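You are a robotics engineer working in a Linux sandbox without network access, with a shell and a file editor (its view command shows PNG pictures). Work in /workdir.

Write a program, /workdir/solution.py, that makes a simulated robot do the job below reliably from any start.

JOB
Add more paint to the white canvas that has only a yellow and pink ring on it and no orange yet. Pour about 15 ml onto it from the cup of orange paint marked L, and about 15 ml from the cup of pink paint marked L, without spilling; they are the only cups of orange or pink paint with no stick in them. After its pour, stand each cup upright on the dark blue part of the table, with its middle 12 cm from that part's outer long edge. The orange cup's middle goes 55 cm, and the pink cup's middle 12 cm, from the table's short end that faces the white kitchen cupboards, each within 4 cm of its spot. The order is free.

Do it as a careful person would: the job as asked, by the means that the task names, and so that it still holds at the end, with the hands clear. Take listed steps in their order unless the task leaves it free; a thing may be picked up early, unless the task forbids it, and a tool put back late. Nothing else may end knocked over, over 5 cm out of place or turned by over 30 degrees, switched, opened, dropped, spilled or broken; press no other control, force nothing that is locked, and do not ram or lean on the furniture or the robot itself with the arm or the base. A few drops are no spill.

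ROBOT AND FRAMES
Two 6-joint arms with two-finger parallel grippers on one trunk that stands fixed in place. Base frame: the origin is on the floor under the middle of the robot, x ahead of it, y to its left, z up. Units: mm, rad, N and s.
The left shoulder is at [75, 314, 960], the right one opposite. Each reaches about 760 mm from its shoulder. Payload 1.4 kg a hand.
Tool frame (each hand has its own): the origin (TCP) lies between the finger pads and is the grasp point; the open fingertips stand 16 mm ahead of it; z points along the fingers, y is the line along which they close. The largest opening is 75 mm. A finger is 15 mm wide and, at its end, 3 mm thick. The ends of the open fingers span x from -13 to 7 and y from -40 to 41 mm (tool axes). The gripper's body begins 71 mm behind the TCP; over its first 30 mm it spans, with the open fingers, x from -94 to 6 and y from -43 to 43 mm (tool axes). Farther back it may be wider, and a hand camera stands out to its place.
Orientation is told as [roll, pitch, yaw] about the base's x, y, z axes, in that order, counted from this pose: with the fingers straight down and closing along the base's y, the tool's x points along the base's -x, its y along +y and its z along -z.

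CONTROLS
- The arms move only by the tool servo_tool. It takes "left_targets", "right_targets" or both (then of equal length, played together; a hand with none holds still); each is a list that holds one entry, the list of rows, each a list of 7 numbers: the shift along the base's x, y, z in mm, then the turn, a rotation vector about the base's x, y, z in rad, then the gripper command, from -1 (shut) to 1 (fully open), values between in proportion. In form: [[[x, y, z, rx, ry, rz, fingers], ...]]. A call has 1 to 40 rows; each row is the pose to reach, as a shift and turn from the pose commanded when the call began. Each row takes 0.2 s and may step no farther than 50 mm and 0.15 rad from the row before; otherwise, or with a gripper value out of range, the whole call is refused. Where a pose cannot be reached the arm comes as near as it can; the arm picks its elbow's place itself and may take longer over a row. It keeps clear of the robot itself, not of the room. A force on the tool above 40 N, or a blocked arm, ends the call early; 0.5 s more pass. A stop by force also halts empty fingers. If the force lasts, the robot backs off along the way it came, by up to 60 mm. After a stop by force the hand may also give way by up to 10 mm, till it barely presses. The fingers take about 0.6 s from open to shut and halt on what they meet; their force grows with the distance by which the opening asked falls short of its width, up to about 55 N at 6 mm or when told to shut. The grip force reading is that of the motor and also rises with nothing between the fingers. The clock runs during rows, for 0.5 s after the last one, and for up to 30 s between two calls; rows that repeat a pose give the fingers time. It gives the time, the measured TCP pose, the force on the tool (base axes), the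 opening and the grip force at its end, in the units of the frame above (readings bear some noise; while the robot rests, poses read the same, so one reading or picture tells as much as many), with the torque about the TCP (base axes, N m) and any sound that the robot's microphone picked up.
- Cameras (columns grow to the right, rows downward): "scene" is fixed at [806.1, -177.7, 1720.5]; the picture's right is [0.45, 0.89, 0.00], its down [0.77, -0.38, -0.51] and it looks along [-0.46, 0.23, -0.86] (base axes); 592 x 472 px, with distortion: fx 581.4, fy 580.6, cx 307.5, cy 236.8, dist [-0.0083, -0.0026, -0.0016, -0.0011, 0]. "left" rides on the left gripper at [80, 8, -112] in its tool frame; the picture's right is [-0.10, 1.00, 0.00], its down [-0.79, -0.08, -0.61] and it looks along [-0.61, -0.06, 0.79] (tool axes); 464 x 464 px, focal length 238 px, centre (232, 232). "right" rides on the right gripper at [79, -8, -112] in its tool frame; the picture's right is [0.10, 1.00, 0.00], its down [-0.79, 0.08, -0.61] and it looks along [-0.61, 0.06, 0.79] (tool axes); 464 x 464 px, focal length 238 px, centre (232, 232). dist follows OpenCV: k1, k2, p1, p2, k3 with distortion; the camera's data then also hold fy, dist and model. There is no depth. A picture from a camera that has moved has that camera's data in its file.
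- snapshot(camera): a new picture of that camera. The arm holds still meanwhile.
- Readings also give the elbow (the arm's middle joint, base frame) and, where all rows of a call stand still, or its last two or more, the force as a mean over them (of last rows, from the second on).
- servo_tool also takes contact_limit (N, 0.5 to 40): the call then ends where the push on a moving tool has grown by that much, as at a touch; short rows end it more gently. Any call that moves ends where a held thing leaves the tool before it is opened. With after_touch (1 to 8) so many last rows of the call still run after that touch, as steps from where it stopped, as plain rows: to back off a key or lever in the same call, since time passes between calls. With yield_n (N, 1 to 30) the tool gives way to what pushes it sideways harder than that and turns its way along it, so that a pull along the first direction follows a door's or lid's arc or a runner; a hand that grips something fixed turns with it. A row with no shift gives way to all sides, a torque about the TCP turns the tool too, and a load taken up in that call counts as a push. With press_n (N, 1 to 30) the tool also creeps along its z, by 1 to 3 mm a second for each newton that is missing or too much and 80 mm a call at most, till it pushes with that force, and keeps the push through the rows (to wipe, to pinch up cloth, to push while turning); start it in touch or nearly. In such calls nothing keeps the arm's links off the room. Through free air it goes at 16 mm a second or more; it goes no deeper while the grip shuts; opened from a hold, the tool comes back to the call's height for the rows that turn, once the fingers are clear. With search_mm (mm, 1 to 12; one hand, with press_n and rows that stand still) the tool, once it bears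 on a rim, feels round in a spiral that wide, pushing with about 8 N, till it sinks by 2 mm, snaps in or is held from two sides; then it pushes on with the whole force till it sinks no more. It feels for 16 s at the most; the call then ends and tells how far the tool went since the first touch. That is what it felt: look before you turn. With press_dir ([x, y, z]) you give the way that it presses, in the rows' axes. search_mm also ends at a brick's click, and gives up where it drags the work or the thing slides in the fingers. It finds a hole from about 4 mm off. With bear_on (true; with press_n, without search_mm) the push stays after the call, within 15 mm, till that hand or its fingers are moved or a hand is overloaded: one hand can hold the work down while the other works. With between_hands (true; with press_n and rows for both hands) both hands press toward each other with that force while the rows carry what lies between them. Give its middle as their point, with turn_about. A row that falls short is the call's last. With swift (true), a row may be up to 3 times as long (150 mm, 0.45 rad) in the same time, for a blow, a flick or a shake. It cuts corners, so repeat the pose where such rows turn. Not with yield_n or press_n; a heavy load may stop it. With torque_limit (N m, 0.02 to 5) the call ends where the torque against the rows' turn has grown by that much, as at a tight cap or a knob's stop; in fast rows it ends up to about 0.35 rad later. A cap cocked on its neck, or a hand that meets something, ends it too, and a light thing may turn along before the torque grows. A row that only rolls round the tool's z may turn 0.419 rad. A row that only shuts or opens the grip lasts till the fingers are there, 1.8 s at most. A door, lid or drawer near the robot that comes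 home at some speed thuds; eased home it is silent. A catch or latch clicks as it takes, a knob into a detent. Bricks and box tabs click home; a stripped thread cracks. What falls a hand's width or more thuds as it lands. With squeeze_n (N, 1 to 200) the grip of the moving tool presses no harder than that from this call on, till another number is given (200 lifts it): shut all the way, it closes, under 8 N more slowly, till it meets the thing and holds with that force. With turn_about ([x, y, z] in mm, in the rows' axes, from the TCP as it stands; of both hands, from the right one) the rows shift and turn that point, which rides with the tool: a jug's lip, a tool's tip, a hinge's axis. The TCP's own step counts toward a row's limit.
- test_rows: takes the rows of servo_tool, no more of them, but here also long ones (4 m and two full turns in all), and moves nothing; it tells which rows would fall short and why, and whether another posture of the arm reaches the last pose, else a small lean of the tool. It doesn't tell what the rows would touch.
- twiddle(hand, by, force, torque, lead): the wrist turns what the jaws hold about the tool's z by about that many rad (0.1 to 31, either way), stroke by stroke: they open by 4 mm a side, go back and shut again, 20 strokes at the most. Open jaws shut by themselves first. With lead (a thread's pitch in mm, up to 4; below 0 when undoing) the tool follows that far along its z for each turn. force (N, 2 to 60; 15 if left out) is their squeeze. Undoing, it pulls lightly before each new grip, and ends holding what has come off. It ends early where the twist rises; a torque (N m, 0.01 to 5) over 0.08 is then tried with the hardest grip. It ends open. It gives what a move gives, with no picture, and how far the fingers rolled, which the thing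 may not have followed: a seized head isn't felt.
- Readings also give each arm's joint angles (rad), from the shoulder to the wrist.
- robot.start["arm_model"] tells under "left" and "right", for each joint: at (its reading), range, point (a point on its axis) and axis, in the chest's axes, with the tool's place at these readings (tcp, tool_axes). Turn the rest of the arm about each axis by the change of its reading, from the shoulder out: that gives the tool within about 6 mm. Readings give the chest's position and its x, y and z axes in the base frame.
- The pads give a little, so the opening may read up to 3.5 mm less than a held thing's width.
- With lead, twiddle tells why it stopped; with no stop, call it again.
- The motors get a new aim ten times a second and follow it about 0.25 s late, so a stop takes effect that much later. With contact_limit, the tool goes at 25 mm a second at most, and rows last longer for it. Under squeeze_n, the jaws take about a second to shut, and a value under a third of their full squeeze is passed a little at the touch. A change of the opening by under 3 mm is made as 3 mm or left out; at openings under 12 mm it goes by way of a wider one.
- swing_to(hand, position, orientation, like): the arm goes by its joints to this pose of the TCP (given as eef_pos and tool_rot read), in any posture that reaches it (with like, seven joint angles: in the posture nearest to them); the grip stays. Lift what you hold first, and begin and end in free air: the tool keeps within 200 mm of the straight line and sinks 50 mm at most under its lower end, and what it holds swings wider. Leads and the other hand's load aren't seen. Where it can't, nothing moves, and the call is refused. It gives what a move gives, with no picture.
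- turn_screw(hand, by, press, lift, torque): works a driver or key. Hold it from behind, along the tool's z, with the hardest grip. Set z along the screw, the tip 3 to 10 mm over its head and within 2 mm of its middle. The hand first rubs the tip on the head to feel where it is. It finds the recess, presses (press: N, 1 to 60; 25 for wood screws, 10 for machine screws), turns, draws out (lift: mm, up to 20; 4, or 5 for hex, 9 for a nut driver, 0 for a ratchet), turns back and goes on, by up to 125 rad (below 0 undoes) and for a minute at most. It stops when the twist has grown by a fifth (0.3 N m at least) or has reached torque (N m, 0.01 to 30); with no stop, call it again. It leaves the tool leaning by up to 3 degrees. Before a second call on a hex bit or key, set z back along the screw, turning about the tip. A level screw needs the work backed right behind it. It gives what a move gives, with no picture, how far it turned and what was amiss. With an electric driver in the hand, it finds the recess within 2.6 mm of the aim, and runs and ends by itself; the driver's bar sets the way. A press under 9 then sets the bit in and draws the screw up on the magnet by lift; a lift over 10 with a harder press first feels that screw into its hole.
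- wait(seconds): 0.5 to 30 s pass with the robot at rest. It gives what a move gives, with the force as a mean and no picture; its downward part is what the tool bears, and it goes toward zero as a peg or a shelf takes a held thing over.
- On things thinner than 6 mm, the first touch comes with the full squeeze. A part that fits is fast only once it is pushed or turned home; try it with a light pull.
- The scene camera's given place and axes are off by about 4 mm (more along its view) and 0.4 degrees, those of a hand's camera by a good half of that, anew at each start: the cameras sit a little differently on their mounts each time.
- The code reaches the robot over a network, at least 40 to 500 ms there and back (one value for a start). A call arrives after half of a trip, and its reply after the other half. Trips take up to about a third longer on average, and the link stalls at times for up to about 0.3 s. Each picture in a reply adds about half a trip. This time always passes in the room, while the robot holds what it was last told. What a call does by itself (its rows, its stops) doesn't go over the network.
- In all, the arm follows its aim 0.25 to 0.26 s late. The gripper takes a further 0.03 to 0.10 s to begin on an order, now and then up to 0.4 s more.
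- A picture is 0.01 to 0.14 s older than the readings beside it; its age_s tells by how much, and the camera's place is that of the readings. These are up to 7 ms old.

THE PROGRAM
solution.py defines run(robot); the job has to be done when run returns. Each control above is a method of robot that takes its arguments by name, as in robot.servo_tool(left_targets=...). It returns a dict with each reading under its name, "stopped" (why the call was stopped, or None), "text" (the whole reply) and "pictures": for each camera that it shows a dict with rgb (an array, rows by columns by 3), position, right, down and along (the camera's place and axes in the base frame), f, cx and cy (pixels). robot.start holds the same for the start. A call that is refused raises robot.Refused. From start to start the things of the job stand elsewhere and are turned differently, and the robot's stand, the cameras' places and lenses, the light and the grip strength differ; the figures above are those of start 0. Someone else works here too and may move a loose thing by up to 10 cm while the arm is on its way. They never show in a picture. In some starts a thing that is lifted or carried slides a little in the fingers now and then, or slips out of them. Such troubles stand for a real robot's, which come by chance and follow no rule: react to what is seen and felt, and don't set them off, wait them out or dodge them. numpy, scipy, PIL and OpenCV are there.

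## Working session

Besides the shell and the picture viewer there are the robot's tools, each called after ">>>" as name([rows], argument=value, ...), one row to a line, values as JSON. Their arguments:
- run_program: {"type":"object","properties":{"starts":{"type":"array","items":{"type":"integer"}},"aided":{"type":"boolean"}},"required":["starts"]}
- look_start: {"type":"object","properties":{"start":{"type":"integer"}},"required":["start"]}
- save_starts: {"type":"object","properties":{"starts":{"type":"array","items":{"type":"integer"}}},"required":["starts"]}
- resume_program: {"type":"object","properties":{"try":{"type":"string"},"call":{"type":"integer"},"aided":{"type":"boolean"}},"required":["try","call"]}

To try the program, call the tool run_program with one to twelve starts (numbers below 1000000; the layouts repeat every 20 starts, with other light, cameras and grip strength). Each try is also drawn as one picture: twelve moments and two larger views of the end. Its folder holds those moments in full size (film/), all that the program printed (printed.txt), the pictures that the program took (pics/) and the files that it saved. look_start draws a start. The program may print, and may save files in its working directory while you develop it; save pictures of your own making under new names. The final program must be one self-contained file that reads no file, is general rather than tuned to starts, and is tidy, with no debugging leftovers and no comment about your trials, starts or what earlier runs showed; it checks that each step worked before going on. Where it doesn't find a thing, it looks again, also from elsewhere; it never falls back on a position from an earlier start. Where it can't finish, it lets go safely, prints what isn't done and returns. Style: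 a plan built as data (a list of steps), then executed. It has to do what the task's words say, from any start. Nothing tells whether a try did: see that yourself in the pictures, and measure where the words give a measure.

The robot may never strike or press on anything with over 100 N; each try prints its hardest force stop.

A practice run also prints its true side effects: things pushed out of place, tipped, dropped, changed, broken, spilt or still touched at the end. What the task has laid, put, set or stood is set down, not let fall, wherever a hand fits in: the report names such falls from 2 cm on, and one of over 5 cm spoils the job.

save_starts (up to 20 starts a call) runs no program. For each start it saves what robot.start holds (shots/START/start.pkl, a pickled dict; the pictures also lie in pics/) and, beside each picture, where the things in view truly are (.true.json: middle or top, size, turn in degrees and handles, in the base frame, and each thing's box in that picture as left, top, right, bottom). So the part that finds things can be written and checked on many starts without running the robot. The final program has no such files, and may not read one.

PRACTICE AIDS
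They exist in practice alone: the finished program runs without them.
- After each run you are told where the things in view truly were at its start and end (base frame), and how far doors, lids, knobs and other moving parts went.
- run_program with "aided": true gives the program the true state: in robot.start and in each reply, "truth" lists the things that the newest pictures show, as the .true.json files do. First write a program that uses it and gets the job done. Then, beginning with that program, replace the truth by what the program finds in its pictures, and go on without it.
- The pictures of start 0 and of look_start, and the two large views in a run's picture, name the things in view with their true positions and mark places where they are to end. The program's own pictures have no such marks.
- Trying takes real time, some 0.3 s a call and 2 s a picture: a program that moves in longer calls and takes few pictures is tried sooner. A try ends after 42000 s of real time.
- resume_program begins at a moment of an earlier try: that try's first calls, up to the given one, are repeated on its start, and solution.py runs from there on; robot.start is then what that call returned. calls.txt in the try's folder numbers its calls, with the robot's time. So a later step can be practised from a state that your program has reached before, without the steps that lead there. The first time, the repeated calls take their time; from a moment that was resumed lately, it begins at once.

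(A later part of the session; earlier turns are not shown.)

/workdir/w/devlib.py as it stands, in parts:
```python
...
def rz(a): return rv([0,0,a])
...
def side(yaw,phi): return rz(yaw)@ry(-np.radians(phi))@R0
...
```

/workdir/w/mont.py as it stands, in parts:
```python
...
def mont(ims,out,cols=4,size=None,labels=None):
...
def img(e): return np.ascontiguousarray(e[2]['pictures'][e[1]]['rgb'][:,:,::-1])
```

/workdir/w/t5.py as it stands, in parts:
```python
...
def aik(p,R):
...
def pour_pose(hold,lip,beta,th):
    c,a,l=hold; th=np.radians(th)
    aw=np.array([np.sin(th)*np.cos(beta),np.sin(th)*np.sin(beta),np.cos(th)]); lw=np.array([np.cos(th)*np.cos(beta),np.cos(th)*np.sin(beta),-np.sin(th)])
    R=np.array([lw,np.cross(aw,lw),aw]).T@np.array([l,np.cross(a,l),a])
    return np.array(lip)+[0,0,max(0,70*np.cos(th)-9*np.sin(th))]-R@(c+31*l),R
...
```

```bash
cd /workdir; cat w/devlib.py; cat w/e4.py; cat w/t9.py; cat w/mont.py
```

```text
import numpy as np, cv2, pickle, time
from scipy.spatial.transform import Rotation as Rot
np.set_printoptions(precision=3,suppress=True,linewidth=160)
R0=np.diag([-1.,1,-1])
def rv(v): return Rot.from_rotvec(v).as_matrix()
def rz(a): return rv([0,0,a])
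def ry(a): return rv([0,a,0])
def side(yaw,phi): return rz(yaw)@ry(-np.radians(phi))@R0
BASE={'left':np.array([60,300.]),'right':np.array([60,-300.])}
def radial(h,p): d=np.array(p[:2])-BASE[h]; return np.arctan2(d[1],d[0])
class Dev:
    def __init__(s,robot,grip=1):
        s.r=robot; s.last=robot.start; s.grip={'left':grip,'right':grip}; s.log=[]
    def pose(s,h):
        return np.array(s.last[h+'_eef_pos']),Rot.from_euler('xyz',s.last[h+'_tool_rot']).as_matrix()@R0
    def rows(s,h,p,R,v=30,w=0.1):
        p0,R0_=s.pose(h); d=np.array(p)-p0; r=Rot.from_matrix(R@R0_.T).as_rotvec()
        n=int(min(38,max(1,np.ceil(max(np.linalg.norm(d)/v,np.linalg.norm(r)/w)))))
        return [[*(d*k/n),*(r*k/n),s.grip[h]] for k in list(range(1,n+1))+[n]]
    def servo(s,h,rows,**kw):
        s.last=s.r.servo_tool(**{h+'_targets':[[[float(x) for x in r] for r in rows]]},**kw)
        if s.last['stopped']: print('STOPPED',s.last['stopped'])
        return s.last
    def go(s,h,p,R,v=30,w=0.1,**kw):
        s.servo(h,s.rows(h,p,R,v,w),**kw)
        pp,RR=s.pose(h)
        print(h[0],s.last['time'],(pp-p).round(1),np.degrees(Rot.from_matrix(RR@R.T).as_rotvec()).round(1),'w',s.last[h+'_width'],np.round(s.last[h+'_joint angles'],2)[[0,1,3,4,5,6]])
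    def snap(s,c,tag=''):
        r=s.r.snapshot(camera=c)
        s.log.append((tag,c,r,{k:v for k,v in s.last.items() if k!='pictures'}))
        return r
    def save(s): pickle.dump(s.log,open('log.pkl','wb'))
def things(r):
    t=r['truth']
    return t['things'] if isinstance(t,dict) else t

def near(r,p):
    c=[t for t in things(r) if t['name']=='paint cup']
    if not c: return None
    t=min(c,key=lambda t:np.linalg.norm(np.array(t['centre'])-p))
    return t
def pour_pose(hold,lip,beta,th):
    c,a,l=hold; th=np.radians(th)
    aw=np.array([np.sin(th)*np.cos(beta),np.sin(th)*np.sin(beta),np.cos(th)]); lw=np.array([np.cos(th)*np.cos(beta),np.cos(th)*np.sin(beta),-np.sin(th)])
    R=np.array([lw,np.cross(aw,lw),aw]).T@np.array([l,np.cross(a,l),a])
    return np.array(lip)+[0,0,max(0,70*np.cos(th)-9*np.sin(th))]-R@(c+31*l),R
def grasp(D,h,c,phi,sq,depth=18):
    up=np.array([0,0,1.]); y=radial(h,c); f=rz(y)@[1,0,0]
    p,R=D.pose(h); D.go(h,p+[0,0,60],R)
    levels(D,h,c,'before'); D.go(h,c+[0,0,80],side(y,30)); V=View(D.snap(h,'mid')['pictures'][h])
    sc,c1=search_rim(V,c,up,22,16); c1,n,q,m=fit_rim(V,c1,up,0.1); print('rim',c1,n,q,m)
    D.go(h,c1-f*20+[0,0,45],side(y,phi)); V=View(D.snap(h,'pre')['pictures'][h])
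    c1,n,q,m=fit_rim(V,search_rim(V,c1,n,6,6)[1],n,0.1); print('rim',c1,n,q,m)
    D.go(h,c1-f*35-up*depth,side(y,phi),v=15)
    D.go(h,c1-up*depth-f*3,side(y,phi),v=10); D.snap(h,'at')
    p,R=D.pose(h); ct=R.T@(c1-p); at=R.T@n; print('hold',ct,at)
    D.grip[h]=-1; r=D.servo(h,[[0]*6+[-1]]*3,squeeze_n=sq); print(r[h+'_width'],r[h+'_finger_force'],r['time'],r[h+'_wrist_force']); D.snap(h,'shut')
    D.go(h,p+[0,0,60],R,v=10); D.snap(h,'lift'); D.snap('scene','lift')
    return ct,at

CAM={'left':np.array([80,8,-112.]),'right':np.array([79,-8,-112.])}
def camat(D,h,pos,yaw,phi):
    R=side(yaw,phi); D.go(h,np.array(pos)-R@CAM[h],R)

def levels(D,h,c,tag):
    y=radial(h,c); f=rz(y)@[1,0,0]
    camat(D,h,c-f*70+[0,0,125],y,8); D.snap(h,tag+'A')
    camat(D,h,c-f*135+[0,0,55],y,40); D.snap(h,tag+'B')
    p,R=D.pose(h); D.go(h,p+[0,0,40],R)
def put(D,h,ct,goal):
    goal=np.array(goal,float); y=radial(h,goal); R=side(y,50)
    D.go(h,goal+[0,0,50]-R@ct,R); D.go(h,goal+[0,0,10]-R@ct,R,v=10); D.go(h,goal+[0,0,-6]-R@ct,R,v=4)
    D.grip[h]=1; D.servo(h,[[0]*6+[1]]*4); p,R=D.pose(h); f=rz(y)@[1,0,0]
    D.go(h,p-f*35,R,v=10); D.go(h,p-f*35+[0,0,80],R)
def run(robot):
    D=Dev(robot)
    T=things(robot.start)
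    cups=[np.array(t['centre'])+[0,0,34] for t in T if t['name']=='paint cup'][:2]
    cups={'left':max(cups,key=lambda c:c[1]),'right':min(cups,key=lambda c:c[1])}
    home={h:D.pose(h) for h in cups}
    for h,o,sg,pp,goal,plan in (('left','right',1,[480,420,800],[404,270,869],((76,8),)),('right','left',-1,[510,-170,800],[380,-190,869],((100,20),))):
        ct,at=grasp(D,h,cups[h],50,8,20); pp=np.array(pp,float)
        ft=unit(np.cross([0,1,0],at)); ft*=np.sign(ft[2]); lt=np.cross(at,ft)
        psi=np.radians(30*sg); l=ft*np.cos(psi)+lt*np.sin(psi)
        beta=radial(h,pp)+np.radians(85*sg); lip=pp+[0,0,40]
        D.go(h,*pour_pose((ct,at,l),lip+[0,0,20],beta,0),v=20); D.snap(h,'t0')
        for th in (25,50): D.go(h,*pour_pose((ct,at,l),lip,beta,th),v=10,w=0.05); D.snap(h,f't{th}')
        for th,w in plan:
            D.go(h,*pour_pose((ct,at,l),lip,beta,th),v=10,w=0.05); D.snap(h,f't{th}'); D.snap('scene',f't{th}')
            r=robot.wait(seconds=w); D.last=r; r=D.snap(h,f't{th}+'); D.snap('scene',f't{th}+')
            t=near(r,lip); print(th,t['centre'],t['tilt'])
        D.go(h,*pour_pose((ct,at,l),lip,beta,50),v=10,w=0.08); D.snap(h,'back')
        D.go(h,*pour_pose((ct,at,l),lip+[0,0,20],beta,0),v=10,w=0.08); D.snap(h,'back0')
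        put(D,h,ct,goal); levels(D,h,np.array(goal,float),'after'); robot.wait(seconds=30); levels(D,h,np.array(goal,float),'later')
        camat(D,h,pp-rz(radial(h,pp))@[110,0,-190],radial(h,pp),10); D.snap(h,'top')
        D.go(h,home[h][0]+[0,0,100],side(0,20))
    D.save()
import pickle,json,time,sys
exec(open('/workdir/src/a_head.py').read()+open('/workdir/src/b_find.py').read())
np.set_printoptions(precision=0,suppress=True,linewidth=160)
TX={0:(285,-280),1:(285,-380),2:(335,-330),3:(335,-330),4:(235,-330),5:(335,-330),6:(285,-330),7:(235,-280),8:(235,-280),9:(285,-330),10:(285,-280),11:(285,-280),12:(235,-280),13:(235,-330),14:(235,-330),15:(185,-280),16:(335,-330),17:(285,-380),18:(335,-330),19:(285,-280)}
for s in map(int,sys.argv[1:]) if len(sys.argv)>1 else range(20):
    d=pickle.load(open(f'/workdir/shots/{s}/start.pkl','rb'))
    t=json.load(open(f'/workdir/shots/{s}/pics/000_scene.true.json'))['things']
    V=View(d['pictures']['scene']); t0=time.time()
    sc,T=find_table([V]); t1=time.time()
    C=find_canvas(V); ct=[x for x in t if 'ring' in x['name']][0]; t2=time.time()
    cups=[np.array(x['centre']) for x in t if x['name']=='paint cup'][:2]
    o=f"{s} T {sc:.2f} {(T.place(120,120)[:2]-TX[s%20]-120)} {(T.place(120,550)[:2]-TX[s%20]-[120,550])} C {(C.centre-ct['centre'])[:2] if C else None} {(np.degrees(C.yaw)-ct['yaw'])%180-90 if C else 0:.0f} "
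    for col,c in zip(('orange','pink'),cups):
        R=find_cups(V,col,np.arange(200,800,2.),np.arange(-480,600,2.))
        R.sort(key=lambda r:on_table(V,r)[0])
        o+=f"{col} n={len(R)} "+(f"{(on_table(V,R[0])-c)[:2]} {R[0].support:.2f} {paint_shares(V,R[0])[col]:.2f} " if R else '')
    print(o,f'{t1-t0:.1f} {t2-t1:.1f} {time.time()-t2:.1f}')
import sys,cv2,numpy as np
def mont(ims,out,cols=4,size=None,labels=None):
    if size is None: size=(max(i.shape[1] for i in ims),max(i.shape[0] for i in ims))
    L=[]
    for k,i in enumerate(ims):
        s=min(size[0]/i.shape[1],size[1]/i.shape[0])
        j=cv2.resize(i,None,fx=s,fy=s,interpolation=cv2.INTER_CUBIC if s>1 else cv2.INTER_AREA)
        c=np.zeros((size[1],size[0],3),np.uint8); c[:j.shape[0],:j.shape[1]]=j[:size[1],:size[0]]
        if labels is not None: cv2.putText(c,str(labels[k]),(3,14),0,0.5,(0,255,0),1,cv2.LINE_AA)
        L.append(c)
    while len(L)%cols: L.append(np.zeros_like(L[0]))
    cv2.imwrite(out,np.vstack([np.hstack(L[i:i+cols]) for i in range(0,len(L),cols)]))
def img(e): return np.ascontiguousarray(e[2]['pictures'][e[1]]['rgb'][:,:,::-1])
```

View /workdir/start0/pics/000_scene.png

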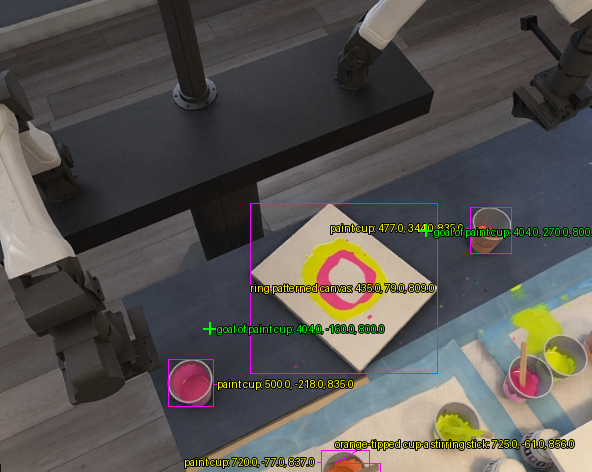

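```bash
cd /workdir; python3 - <<'E'
import sys; sys.path.insert(0,'w')
from mont import *
import pickle
L=pickle.load(open('runs/006_start0/log.pkl','rb'))
print([(e[0],e[1]) for e in L])
L=pickle.load(open('runs/007_start0/log.pkl','rb'))
print([(e[0],e[1]) for e in L])
import json
t=json.load(open('shots/0/pics/000_scene.true.json'))
for x in t['things']: print({k:v for k,v in x.items() if k!='box'})
E
cat w/t5.py | head -80; nproc; free -g
```

```text
[('beforeA', 'left'), ('beforeB', 'left'), ('mid', 'left'), ('pre', 'left'), ('at', 'left'), ('shut', 'left'), ('lift', 'left'), ('lift', 'scene'), ('ref', 'right'), ('ref', 'left'), ('64', 'right'), ('64+1', 'right'), ('64+2', 'right'), ('64+4', 'right'), ('68', 'right'), ('68+1', 'right'), ('68+2', 'right'), ('68+4', 'right'), ('72', 'right'), ('72+1', 'right'), ('72+2', 'right'), ('72+4', 'right'), ('76', 'right'), ('76+1', 'right'), ('76+2', 'right'), ('76+4', 'right'), ('end', 'left'), ('back', 'right'), ('puddle', 'scene'), ('hover', 'left'), ('down0', 'left'), ('down1', 'left'), ('down2', 'left'), ('down3', 'left'), ('down4', 'left'), ('down5', 'left'), ('down6', 'left'), ('down7', 'left'), ('afterA', 'left'), ('afterB', 'left'), ('top', 'left'), ('beforeA', 'right'), ('beforeB', 'right'), ('mid', 'right'), ('pre', 'right'), ('at', 'right'), ('shut', 'right'), ('lift', 'right'), ('lift', 'scene'), ('ref', 'left'), ('ref', 'right'), ('72', 'left'), ('72+1', 'left'), ('72+2', 'left'), ('72+4', 'left'), ('76', 'left'), ('76+1', 'left'), ('76+2', 'left'), ('76+4', 'left'), ('80', 'left'), ('80+1', 'left'), ('80+2', 'left'), ('80+4', 'left'), ('84', 'left'), ('84+1', 'left'), ('84+2', 'left'), ('84+4', 'left'), ('end', 'right'), ('back', 'left'), ('puddle', 'scene'), ('hover', 'right'), ('down0', 'right'), ('down1',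 'right'), ('down2', 'right'), ('down3', 'right'), ('down4', 'right'), ('down5', 'right'), ('down6', 'right'), ('down7', 'right'), ('afterA', 'right'), ('afterB', 'right'), ('top', 'right')]
[('beforeA', 'left'), ('beforeB', 'left'), ('mid', 'left'), ('pre', 'left'), ('at', 'left'), ('shut', 'left'), ('lift', 'left'), ('lift', 'scene'), ('t0', 'left'), ('t25', 'left'), ('t50', 'left'), ('t76', 'left'), ('t76', 'scene'), ('t76+', 'left'), ('t76+', 'scene'), ('back', 'left'), ('back0', 'left'), ('afterA', 'left'), ('afterB', 'left'), ('laterA', 'left'), ('laterB', 'left'), ('top', 'left'), ('beforeA', 'right'), ('beforeB', 'right'), ('mid', 'right'), ('pre', 'right'), ('at', 'right'), ('shut', 'right'), ('lift', 'right'), ('lift', 'scene'), ('t0', 'right'), ('t25', 'right'), ('t50', 'right'), ('t100', 'right'), ('t100', 'scene'), ('t100+', 'right'), ('t100+', 'scene'), ('back', 'right'), ('back0', 'right'), ('afterA', 'right'), ('afterB', 'right'), ('laterA', 'right'), ('laterB', 'right'), ('top', 'right')]
{'name': 'paint cup', 'centre': [477.0, 344.0, 835.0], 'size': [62.0, 61.0, 70.0], 'yaw': -130.0, 'tilt': 0, 'foot_top_z': [800.0, 870.0]}
{'name': 'ring patterned canvas', 'centre': [435.0, 79.0, 809.0], 'size': [203.0, 254.0, 17.0], 'yaw': -71.0, 'tilt': 0, 'foot_top_z': [800.0, 819.0]}
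{'name': 'paint cup', 'centre': [500.0, -218.0, 835.0], 'size': [62.0, 61.0, 70.0], 'yaw': 141.0, 'tilt': 0, 'foot_top_z': [800.0, 870.0]}
{'name': 'paint cup', 'centre': [722.0, -228.0, 837.0], 'size': [62.0, 61.0, 70.0], 'yaw': -90.0, 'tilt': 0, 'foot_top_z': [802.0, 872.0]}
{'name': 'paint cup', 'centre': [728.0, -163.0, 837.0], 'size': [62.0, 61.0, 70.0], 'yaw': -90.0, 'tilt': 0, 'foot_top_z': [802.0, 872.0]}
{'name': 'paint cup', 'centre': [720.0, -77.0, 837.0], 'size': [62.0, 61.0, 70.0], 'yaw': -90.0, 'tilt': 0, 'foot_top_z': [802.0, 872.0]}
{'name': 'orange-tipped cup-a stirring stick', 'centre': [725.0, -61.0, 856.0], 'size': [112.0, 9.0, 2.0], 'yaw': -108.0, 'tilt': 119, 'foot_top_z': [806.0, 905.0]}
from kin import *
def unit(v): return np.asarray(v,float)/np.linalg.norm(v)
def aik(p,R):
    W=p-166.3*R[:,2]-44*R[:,0]-np.array([60,-300,960.]); q1=np.arctan2(W[1],W[0]); Q=rz(-q1)@R; w=rz(-q1)@W
    z=Q[:,2]; s5=np.arcsin(z[1]); pit=np.arctan2(z[0],-z[2]); d=np.array([np.sin(pit),0,-np.cos(pit)])
    x0=np.array([-np.cos(pit),0,-np.sin(pit)]); roll=np.arctan2(np.cross(x0,Q[:,0])@z,x0@Q[:,0])
    j4=w-74*d-[20,0,0]; D=np.linalg.norm(j4); a,b=264,252.2
    if D>a+b-.1: return None
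    el=np.arccos((a*a+b*b-D*D)/(2*a*b)); up=np.arctan2(j4[2],j4[0])+np.arccos((a*a+D*D-b*b)/(2*a*D)); fore=up-(np.pi-el)
    q3=1.628+(np.pi-el)-(np.radians(63.2)+np.radians(16.3)); q4=1.046+(fore+np.radians(16.3))-pit
    return np.array([q1,q3,q4,s5,roll]),min(q3-0.035-0.2,3.054-q3,1.536-abs(q4),1.536-abs(s5),2.06-abs(roll))
def pour_pose(hold,lip,beta,th):
    c,a,l=hold; th=np.radians(th)
    aw=np.array([np.sin(th)*np.cos(beta),np.sin(th)*np.sin(beta),np.cos(th)]); lw=np.array([np.cos(th)*np.cos(beta),np.cos(th)*np.sin(beta),-np.sin(th)])
    R=np.array([lw,np.cross(aw,lw),aw]).T@np.array([l,np.cross(a,l),a])
    return np.array(lip)+[0,0,max(0,70*np.cos(th)-9*np.sin(th))]-R@(c+31*l),R
if __name__=='__main__':
  for phi in (35,45,55):
    for psi in (20,35,45,55):
        R=side(0,np.radians(phi)); a=R.T@[0,0,1]; l=R.T@(rz(-np.radians(psi))@[1,0,0]); hold=(22*a,a,l); row=[]
        for r in (280,340,400,460,520,580,620,660,700):
            best=(-9,0)
            for b in range(-130,-30,5):
                m=9
                for th in (0,30,60,75,95):
                    s=aik(*pour_pose(hold,[60+r,-300,854],np.radians(b),th)); m=min(m,s[1] if s else -9)
                best=max(best,(m,b))
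            row.append(f'{best[0]:5.2f}@{best[1]:4d}')
        print(phi,psi,*row)
2
               total        used        free      shared  buff/cache   available
Mem:               3           0           3           0           0           3
Swap:              0           0           0
```

```bash
cd /workdir; python3 - <<'E'
import sys; sys.path.insert(0,'w')
from mont import *
import pickle
L=pickle.load(open('runs/007_start0/log.pkl','rb'))
S=[e for e in L if e[1]!='scene'][:16]
mont([img(e) for e in S],'w/a.png',4,(400,400),[e[0] for e in S])
L=pickle.load(open('runs/006_start0/log.pkl','rb'))
S=[e for e in L if e[0] in('ref','72+4','76+4','end','back','top','80+4','84+4')][:16]
mont([img(e) for e in S],'w/b.png',4,(400,400),[e[0]+' '+e[1] for e in S])
E
```

```text
(no output)
```

View /workdir/w/a.png

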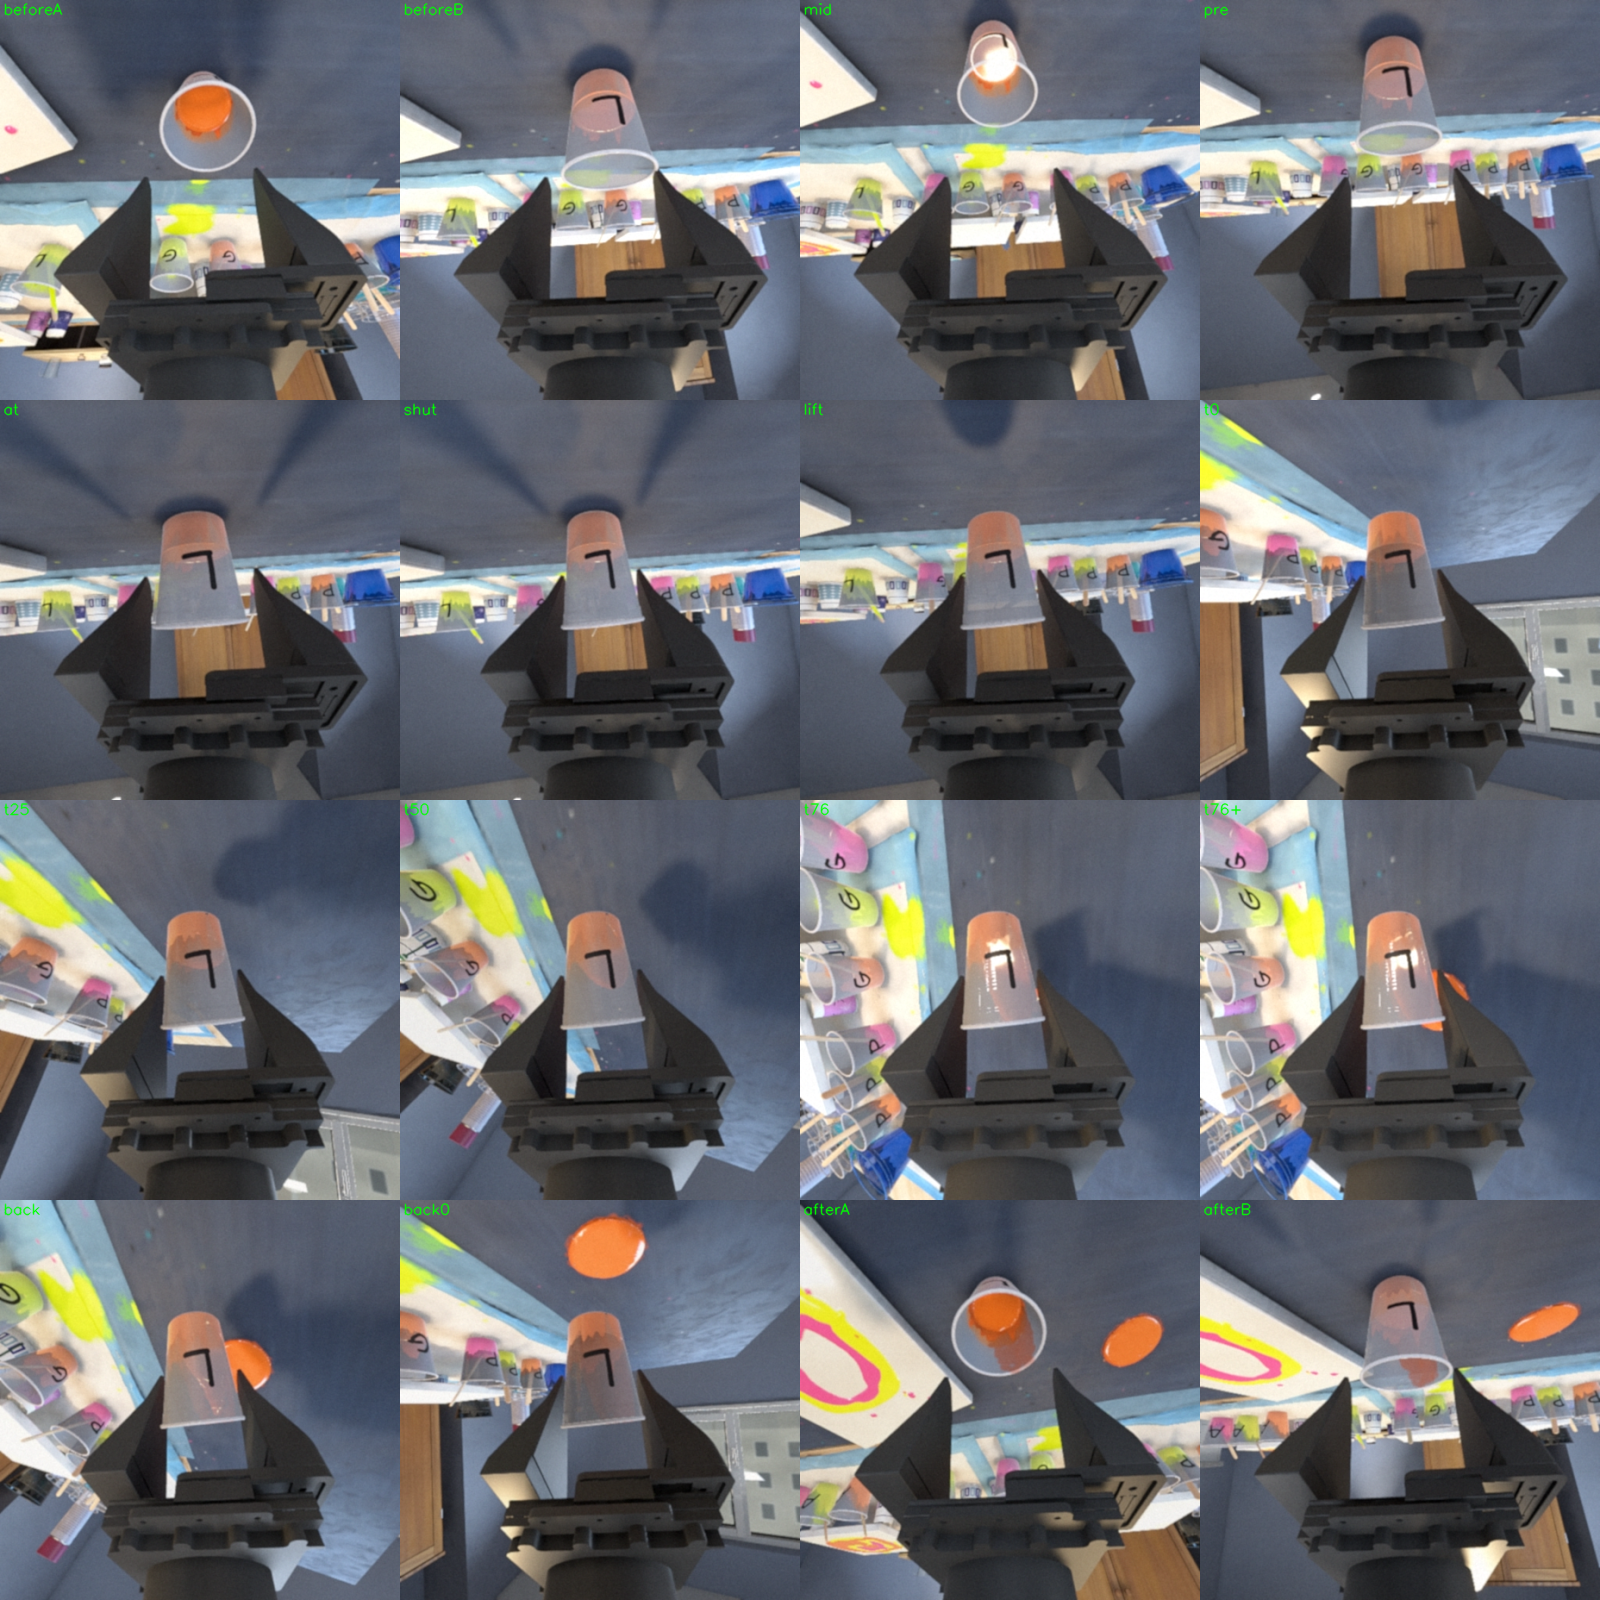

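View /workdir/w/b.png

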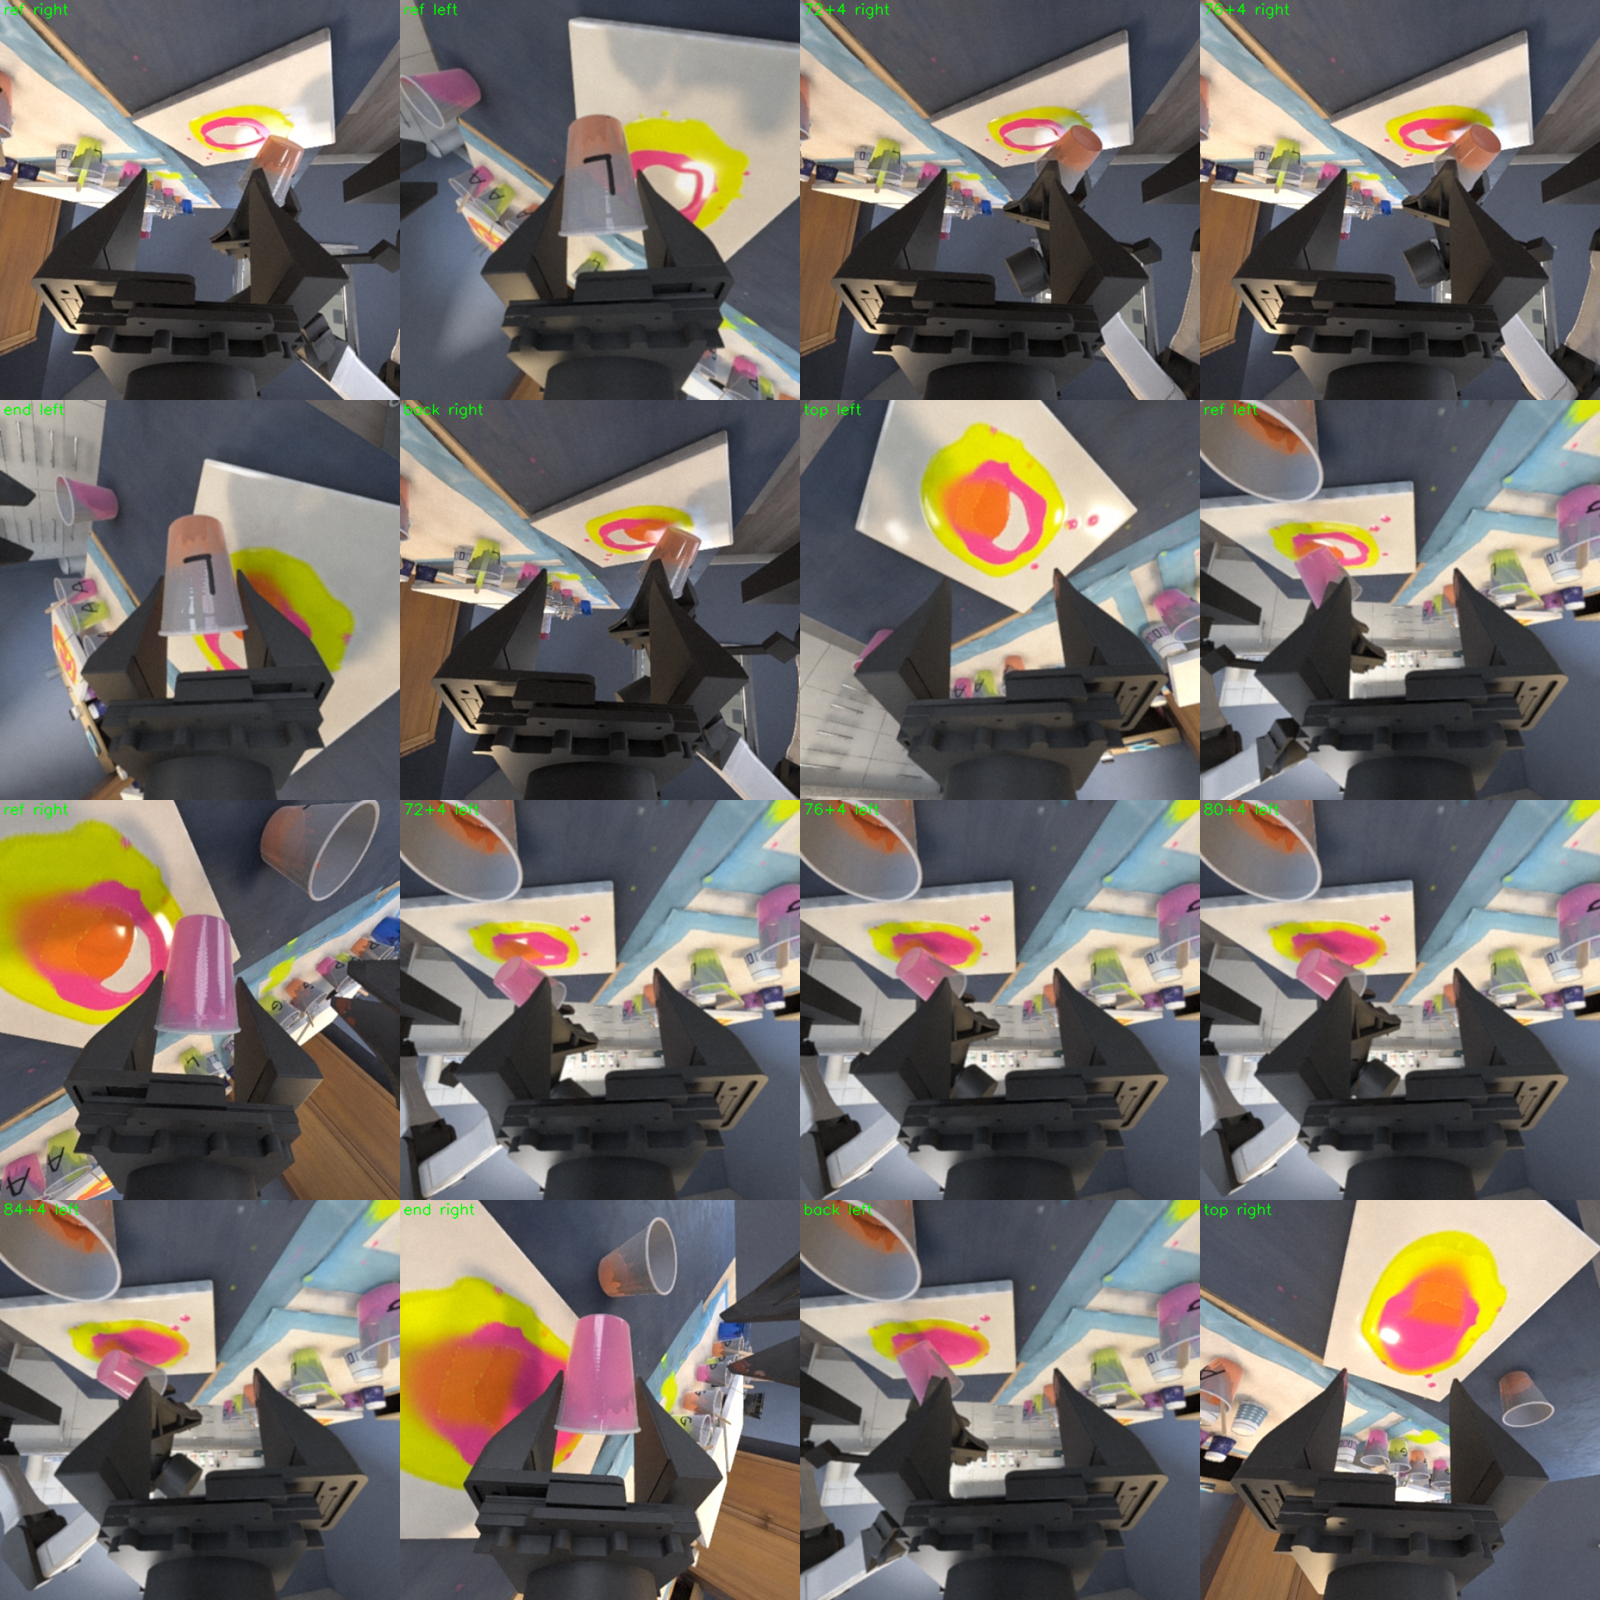

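```bash
cd /workdir/w; cat > t10.py <<'E'
from t5 import *
import json
TX={0:(285,-280),1:(285,-380),2:(335,-330),3:(335,-330),4:(235,-330),5:(335,-330),6:(285,-330),7:(235,-280),8:(235,-280),9:(285,-330),10:(285,-280),11:(285,-280),12:(235,-280),13:(235,-330),14:(235,-330),15:(185,-280),16:(335,-330),17:(285,-380),18:(335,-330),19:(285,-280)}
for s in range(20):
    t=json.load(open(f'/workdir/shots/{s}/pics/000_scene.true.json'))['things']
    c=[x for x in t if 'ring' in x['name']][0]; cups=[np.array(x['centre']) for x in t if x['name']=='paint cup'][:2]
    C=np.array(c['centre']); yaw=np.radians(c['yaw']+90)
    def gap(p):
        d=rz(-yaw)@(np.r_[p[:2],0]-np.r_[C[:2],0]); return np.linalg.norm(np.maximum(np.abs(d[:2])-[127,101.5],0))
    L,Rr=np.array([60,300]),np.array([60,-300]); go=np.array(TX[s])+[120,550]; gp=np.array(TX[s])+[120,120]
    print(s,C[:2],'rL %d rR %d'%(np.linalg.norm(C[:2]-L),np.linalg.norm(C[:2]-Rr)),'cups',cups[0][:2],cups[1][:2],'r %d %d'%(np.linalg.norm(cups[0][:2]-L),np.linalg.norm(cups[1][:2]-Rr)),'gap %d %d'%(gap(cups[0]),gap(cups[1])),'goal r %d %d gap %d %d'%(np.linalg.norm(go-L),np.linalg.norm(gp-Rr),gap(go),gap(gp)))
for phi in (45,50):
    for psi in (25,30,35):
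        R=side(0,np.radians(phi)); a=R.T@[0,0,1]; l=R.T@(rz(-np.radians(psi))@[1,0,0]); hold=(22*a,a,l); row=[]
        for r in (280,340,400,460,520,560,600,640,680):
            best=(-9,0)
            for b in range(-170,-30,5):
                m=9
                for th in (50,60,75,92):
                    s=aik(*pour_pose(hold,[60+r,-300,854],np.radians(b),th)); m=min(m,s[1] if s else -9)
                best=max(best,(m,b))
            row.append(f'{best[0]:5.2f}@{best[1]:4d}')
        print(phi,psi,*row)
for phi,z in ((50,845),(50,920),(45,845),(30,950),(20,980),(10,980)):
    print(phi,z,*[f"{r}:{(aik(np.array([60+r,-300,z]),side(0,np.radians(phi))) or (0,-9))[1]:.2f}" for r in range(200,760,40)])
E
python3 t10.py
```

```text
0 [435.  79.] rL 435 rR 533 cups [477. 344.] [ 500. -218.] r 419 447 gap 135 200 goal r 346 372 gap 88 114
1 [454. -39.] rL 519 rR 472 cups [506. 137.] [ 492. -241.] r 474 436 gap 73 101 goal r 368 347 gap 108 118
2 [471.  40.] rL 486 rR 533 cups [579. 236.] [ 580. -195.] r 522 530 gap 111 111 goal r 403 405 gap 72 146
3 [454. -49.] rL 526 rR 467 cups [531. 330.] [ 588. -278.] r 471 528 gap 265 142 goal r 403 405 gap 165 58
4 [383. -11.] rL 448 rR 433 cups [492. 294.] [ 467. -193.] r 432 420 gap 221 50 goal r 305 308 gap 112 97
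5 [443. -27.] rL 503 rR 470 cups [523. 281.] [ 587. -257.] r 463 528 gap 194 144 goal r 403 405 gap 142 81
6 [456.  -3.] rL 498 rR 495 cups [519. 295.] [ 547. -277.] r 459 487 gap 147 146 goal r 354 356 gap 81 64
7 [363.  86.] rL 370 rR 490 cups [480. 308.] [ 429. -218.] r 420 378 gap 122 201 goal r 296 326 gap 82 144
8 [396.   9.] rL 444 rR 456 cups [496. 364.] [ 475. -218.] r 440 423 gap 263 112 goal r 296 326 gap 151 71
9 [434.  23.] rL 465 rR 494 cups [477. 257.] [ 576. -222.] r 419 521 gap 110 120 goal r 354 356 gap 64 107
10 [414.  27.] rL 447 rR 481 cups [506. 348.] [ 639. -110.] r 448 609 gap 186 106 goal r 346 372 gap 133 74
11 [407.  73.] rL 414 rR 509 cups [637. 165.] [ 576. -180.] r 592 529 gap 120 191 goal r 346 372 gap 86 119
12 [367.  46.] rL 398 rR 462 cups [412. 365.] [ 508. -218.] r 357 455 gap 182 146 goal r 296 326 gap 72 66
13 [382.  -9.] rL 446 rR 434 cups [421. 277.] [ 529. -243.] r 361 472 gap 161 113 goal r 305 308 gap 98 75
14 [376.  20.] rL 422 rR 449 cups [465. 279.] [ 456. -205.] r 405 407 gap 160 120 goal r 305 308 gap 97 129
15 [366.  47.] rL 397 rR 462 cups [382. 327.] [ 440. -204.] r 323 391 gap 138 99 goal r 246 282 gap 68 87
16 [451. -11.] rL 499 rR 486 cups [574. 235.] [ 542. -208.] r 518 490 gap 169 62 goal r 403 405 gap 120 87
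17 [450. -82.] rL 545 rR 446 cups [476. 255.] [ 534. -298.] r 418 474 gap 228 124 goal r 368 347 gap 154 68
18 [489.   5.] rL 520 rR 526 cups [577. 285.] [ 557. -211.] r 517 504 gap 178 114 goal r 403 405 gap 113 113
19 [423.  56.] rL 437 rR 508 cups [477. 308.] [ 582. -193.] r 417 532 gap 142 165 goal r 346 372 gap 113 110
45 25  0.65@ -85  0.64@-100  0.65@-100  0.65@ -95  0.59@ -95  0.43@-105 -9.00@   0 -9.00@   0 -9.00@   0
45 30  0.62@ -80  0.63@-105  0.64@-100  0.63@ -95  0.64@ -95  0.55@-100 -9.00@   0 -9.00@   0 -9.00@   0
45 35  0.59@ -75  0.61@-105  0.63@-100  0.62@-100  0.63@ -95  0.64@ -95  0.19@-115 -9.00@   0 -9.00@   0
50 25  0.72@ -80  0.71@ -95  0.71@ -90  0.72@ -90  0.62@ -95  0.43@-100 -9.00@   0 -9.00@   0 -9.00@   0
50 30  0.68@ -75  0.69@ -95  0.70@ -95  0.72@ -95  0.70@ -90  0.59@ -95 -9.00@   0 -9.00@   0 -9.00@   0
50 35  0.63@ -70  0.66@ -95  0.68@ -95  0.70@ -95  0.68@ -90  0.69@ -90  0.23@-105 -9.00@   0 -9.00@   0
50 845 200:-0.03 240:0.05 280:0.17 320:0.31 360:0.46 400:0.62 440:0.79 480:0.97 520:1.17 560:1.39 600:1.18 640:0.86 680:0.33 720:-9.00
50 920 200:0.26 240:0.31 280:0.39 320:0.49 360:0.62 400:0.77 440:0.93 480:1.10 520:1.30 560:1.30 600:1.04 640:0.68 680:-9.00 720:-9.00
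45 845 200:0.04 240:0.13 280:0.25 320:0.39 360:0.55 400:0.71 440:0.88 480:1.07 520:1.28 560:1.31 600:1.03 640:0.66 680:-9.00 720:-9.00
30 950 200:0.64 240:0.73 280:0.83 320:0.90 360:0.90 400:0.89 440:0.84 480:0.78 520:0.67 560:0.36 600:-9.00 640:-9.00 680:-9.00 720:-9.00
20 980 200:0.47 240:0.53 280:0.56 320:0.57 360:0.55 400:0.51 440:0.43 480:0.30 520:-9.00 560:-9.00 600:-9.00 640:-9.00 680:-9.00 720:-9.00
10 980 200:0.34 240:0.37 280:0.38 320:0.36 360:0.32 400:0.24 440:0.10 480:-9.00 520:-9.00 560:-9.00 600:-9.00 640:-9.00 680:-9.00 720:-9.00
```

```bash
cd /workdir; python3 - <<'E'
import pickle,numpy as np
np.set_printoptions(precision=0,suppress=True,linewidth=160)
for s in range(20):
    d=pickle.load(open(f'shots/{s}/start.pkl','rb'))
    print(s,np.array(d['left_eef_pos']),np.array(d['right_eef_pos']),np.array(d['pictures']['scene']['position']),np.round(d['left_tool_rot'],1).tolist(),np.round(d['right_tool_rot'],1).tolist())
print(d.keys()); print(d['arm_model']['left'])
E
cat runs/007_start0/calls.txt | head -8; cat runs/007_start0/printed.txt | head -30
```

```text
0 [296. 569. 888.] [ 397. -301.  885.] [ 806. -178. 1720.] [0.0, -0.0, 0.0] [-0.0, 0.0, 0.0]
1 [394. 299. 889.] [ 398. -303.  885.] [1001.  157. 1455.] [0.0, 0.0, -0.0] [-0.0, -0.0, 0.0]
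2 [399. 299. 885.] [ 397. -298.  884.] [ 869. -269. 1580.] [0.0, -0.0, -0.0] [0.0, -0.0, 0.0]
3 [329. 534. 888.] [ 399. -297.  884.] [ 720.  572. 1748.] [0.0, -0.0, 0.0] [0.0, -0.0, 0.0]
4 [319. 547. 888.] [ 397. -300.  884.] [1086.  156. 1442.] [0.0, -0.0, 0.0] [-0.0, 0.0, 0.0]
5 [329. 534. 888.] [ 399. -298.  884.] [1128.  319. 1553.] [0.0, -0.0, 0.0] [0.0, -0.0, 0.0]
6 [328. 536. 886.] [ 397. -298.  884.] [ 938.  709. 1453.] [0.0, -0.0, 0.0] [0.0, -0.0, 0.0]
7 [294. 568. 888.] [ 398. -303.  884.] [ 583.  685. 1656.] [0.0, -0.0, 0.0] [-0.0, -0.0, 0.0]
8 [298. 564. 888.] [ 397. -301.  885.] [ 838. -229. 1640.] [0.0, -0.0, 0.0] [0.0, 0.0, -0.0]
9 [398. 300. 885.] [ 397. -300.  884.] [ 951.  111. 1579.] [0.0, -0.0, -0.0] [-0.0, 0.0, 0.0]
10 [293. 573. 888.] [ 397. -302.  884.] [ 531.  903. 1456.] [0.0, -0.0, 0.0] [-0.0, 0.0, 0.0]
11 [397. 299. 885.] [ 394. -300.  884.] [ 899. -396. 1517.] [0.0, 0.0, -0.0] [-0.0, 0.0, 0.0]
12 [290. 568. 892.] [ 399. -301.  885.] [1037. -118. 1502.] [0.0, 0.0, 0.0] [0.0, -0.0, 0.0]
13 [325. 537. 889.] [ 398. -300.  884.] [ 280.  685. 1736.] [0.0, -0.0, 0.0] [-0.0, 0.0, 0.0]
14 [320. 548. 888.] [ 397. -297.  884.] [ 615.  556. 1704.] [0.0, -0.0, 0.0] [0.0, -0.0, 0.0]
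15 [290. 569. 887.] [ 397. -301.  885.] [1014.  745. 1825.] [0.0, 0.0, 0.0] [0.0, 0.0, 0.0]
16 [398. 299. 886.] [ 398. -299.  885.] [ 960. -313. 1438.] [0.0, -0.0, -0.0] [-0.0, -0.0, 0.0]
17 [394. 301. 890.] [ 398. -300.  885.] [1138.  168. 1896.] [-0.0, 0.0, 0.0] [-0.0, -0.0, 0.0]
18 [397. 301. 885.] [ 397. -298.  884.] [ 866. -284. 1591.] [-0.0, 0.0, 0.0] [0.0, -0.0, 0.0]
19 [299. 563. 888.] [ 398. -299.  885.] [1124.  403. 1436.] [0.0, 0.0, 0.0] [-0.0, -0.0, 0.0]
dict_keys(['stopped', 'text', 'time', 'left_eef_pos', 'left_tool_rot', 'left_wrist_force', 'left_ft_torque', 'left_width', 'left_finger_force', 'left_joint angles', 'left_elbow', 'right_eef_pos', 'right_tool_rot', 'right_wrist_force', 'right_ft_torque', 'right_width', 'right_finger_force', 'right_joint angles', 'right_elbow', 'chest position', 'chest axes', 'pictures', 'arm_model'])
{'at': [-0.74386, 0.47386, 0.0, 1.60483, 1.05331, 1.58354, -0.74037], 'range': [[-2.58309, 3.01942], [-1.53589, 2.05949], [0.0, 0.0], [0.03491, 3.05433], [-1.53589, 1.53589], [0.03491, 3.10669], [-2.05949, 2.05949]], 'point': [[60.0, 300.0, -40.9], [74.7, 313.5, 0.0], [74.7, 313.5, 0.0], [163.4, 395.1, 234.9], [342.4, 559.8, 168.2], [371.9, 587.1, 94.6], [342.8, 560.9, 58.9]], 'axis': [[0.0, 0.0, -1.0], [-0.6771, 0.7358, 0.0], [0.0, 0.0, 0.0], [-0.6771, 0.7358, 0.0], [-0.6771, 0.7358, 0.0], [0.7358, 0.6771, 0.0095], [0.0016, -0.0158, 0.9999]], 'slides': [False, False, False, False, False, False, False], 'tcp': [298.6, 562.8, -72.0], 'tool_axes': [[-1.0, -0.0036, 0.0015], [-0.0036, 0.9999, 0.0158], [-0.0016, 0.0158, -0.9999]]}
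1 1.2 s servo_tool
2 4.1 s servo_tool
3 4.4 s snapshot
4 6.4 s servo_tool
5 6.5 s snapshot
6 7.7 s servo_tool
7 8.9 s servo_tool
8 8.9 s snapshot
l 1.2 [-0.4 -0.7 -5.8] [-0.6  0.6 -0.1] w 75.0 [-0.76  0.45  1.42  1.27  1.58 -0.76]
l 4.1 [0.3 0.5 7.9] [ 0.1 -1.2  0.2] w 75.0 [-0.09  0.74  1.11  1.13  1.57  0.02]
l 6.4 [ 1.2  1.  -4.8] [0.2 1.4 0.4] w 75.0 [-0.08  0.23  2.06  0.18  1.59  0.02]
l 7.7 [-1.4 -0.5 -5.8] [-0.  -0.  -0.1] w 75.0 [-0.08  0.17  1.99  0.31  1.59  0.02]
l 8.9 [ 1.  -1.8  7.8] [ 0.4 -1.   0.1] w 75.0 [-0.1   0.24  1.69  0.67  1.58  0.  ]
rim [479.207 345.019 871.147] [-0.033  0.014  0.999] 0.8916666666666667 0.04257927178084905
l 10.6 [-0.  -0.  -1.8] [-0.4  1.  -0.4] w 75.0 [-0.11  0.02  2.28 -0.02  1.56 -0.  ]
rim [475.031 345.741 875.046] [-0.032 -0.012  0.999] 0.775 0.2516021778487003
l 12.6 [1.3 1.1 5.7] [-0.  -1.   0.1] w 75.0 [-0.12  0.09  2.49 -0.34  1.56 -0.  ]
l 14.1 [-1.7  0.5 -2.4] [ 0.1 -0.1 -0. ] w 75.0 [-0.11  0.22  2.37 -0.32  1.57 -0.  ]
hold [-20.234  -0.623 -10.789] [-0.746 -0.007 -0.666]
51.2 16.4 17.5 [-4.9, 0.2, 1.4]
l 19.5 [ -4.9  -0.7 -10.2] [ 0.   1.4 -0. ] w 51.9 [-0.11  0.08  2.27 -0.06  1.57 -0.01]
l 22.9 [ 2.7 -1.7  8.6] [ 0.4 -0.4 -0.3] w 51.9 [0.02 0.41 1.69 0.68 2.36 1.11]
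l 25.6 [ 0.2 -0.1 -4.7] [0.9 1.  0.2] w 51.9 [-0.14  0.39  1.74  0.63  1.92  1.13]
l 28.4 [1.8 0.2 6.9] [ 0.2 -0.9  0.2] w 51.9 [-0.34  0.39  1.76  0.6   1.42  1.12]
l 31.3 [-2.2 -0.2 -2.4] [0.2 0.6 0.2] w 51.9 [-0.51  0.57  1.74  0.59  0.96  1.08]
76 [489.0, 375.0, 860.0] 75
l 42.4 [ 1.2  1.6 -6.3] [-1.2  0.1 -0.2] w 51.7 [-0.35  0.43  1.76  0.59  1.4   1.11]
l 45.6 [-0.9 -1.5  6. ] [-0.3 -0.6 -0.4] w 51.7 [0.01 0.4  1.72 0.66 2.35 1.1 ]
l 49.3 [ 1.   1.2 -1.8] [ 0.5 -0.1  0.4] w 51.7 [ 0.09 -0.18  2.56 -0.12  1.58 -0.  ]
l 50.9 [-0.2 -0.4  4.5] [ 0.2 -0.7 -0.3] w 51.7 [ 0.09 -0.07  2.65 -0.33  1.57 -0.01]
l 52.8 [12.4 -1.5 11.7] [-0.3 -3.4 -0.3] w 51.7 [ 0.09  0.01  2.67 -0.47  1.57 -0.  ]
l 56.0 [-5.5  1.1 -8.3] [ 0.2  1.8 -0.1] w 74.5 [ 0.08 -0.1   2.8  -0.44  1.56 -0.  ]
l 57.3 [-5.2 -0.5 -4.7] [-0.1  1.   0.2] w 74.5 [ 0.09 -0.4   2.6   0.05  1.57  0.  ]
l 59.7 [2.2 1.8 6.9] [ 0.  -1.3  0.2] w 74.5 [0.1  0.43 1.6  0.95 1.58 0.02]
l 61.8 [ 0.  -0.4 -4. ] [-0.1  1.2 -0.1] w 74.5 [ 0.12 -0.05  2.37  0.14  1.58  0.02]
l 63.0 [-1.4 -0.5 -3.9] [-0.   0.  -0.1] w 74.5 [ 0.12 -0.12  2.27  0.31  1.58  0.02]
l 95.5 [ 1.1 -1.5  8.3] [ 0.3 -1.1 -0.2] w 74.5 [0.12 0.43 1.59 0.96 1.58 0.02]
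l 97.6 [ 0.9  0.  -4.3] [-0.3  1.4 -0.4] w 74.5 [ 0.11 -0.04  2.36  0.15  1.58  0.02]
```

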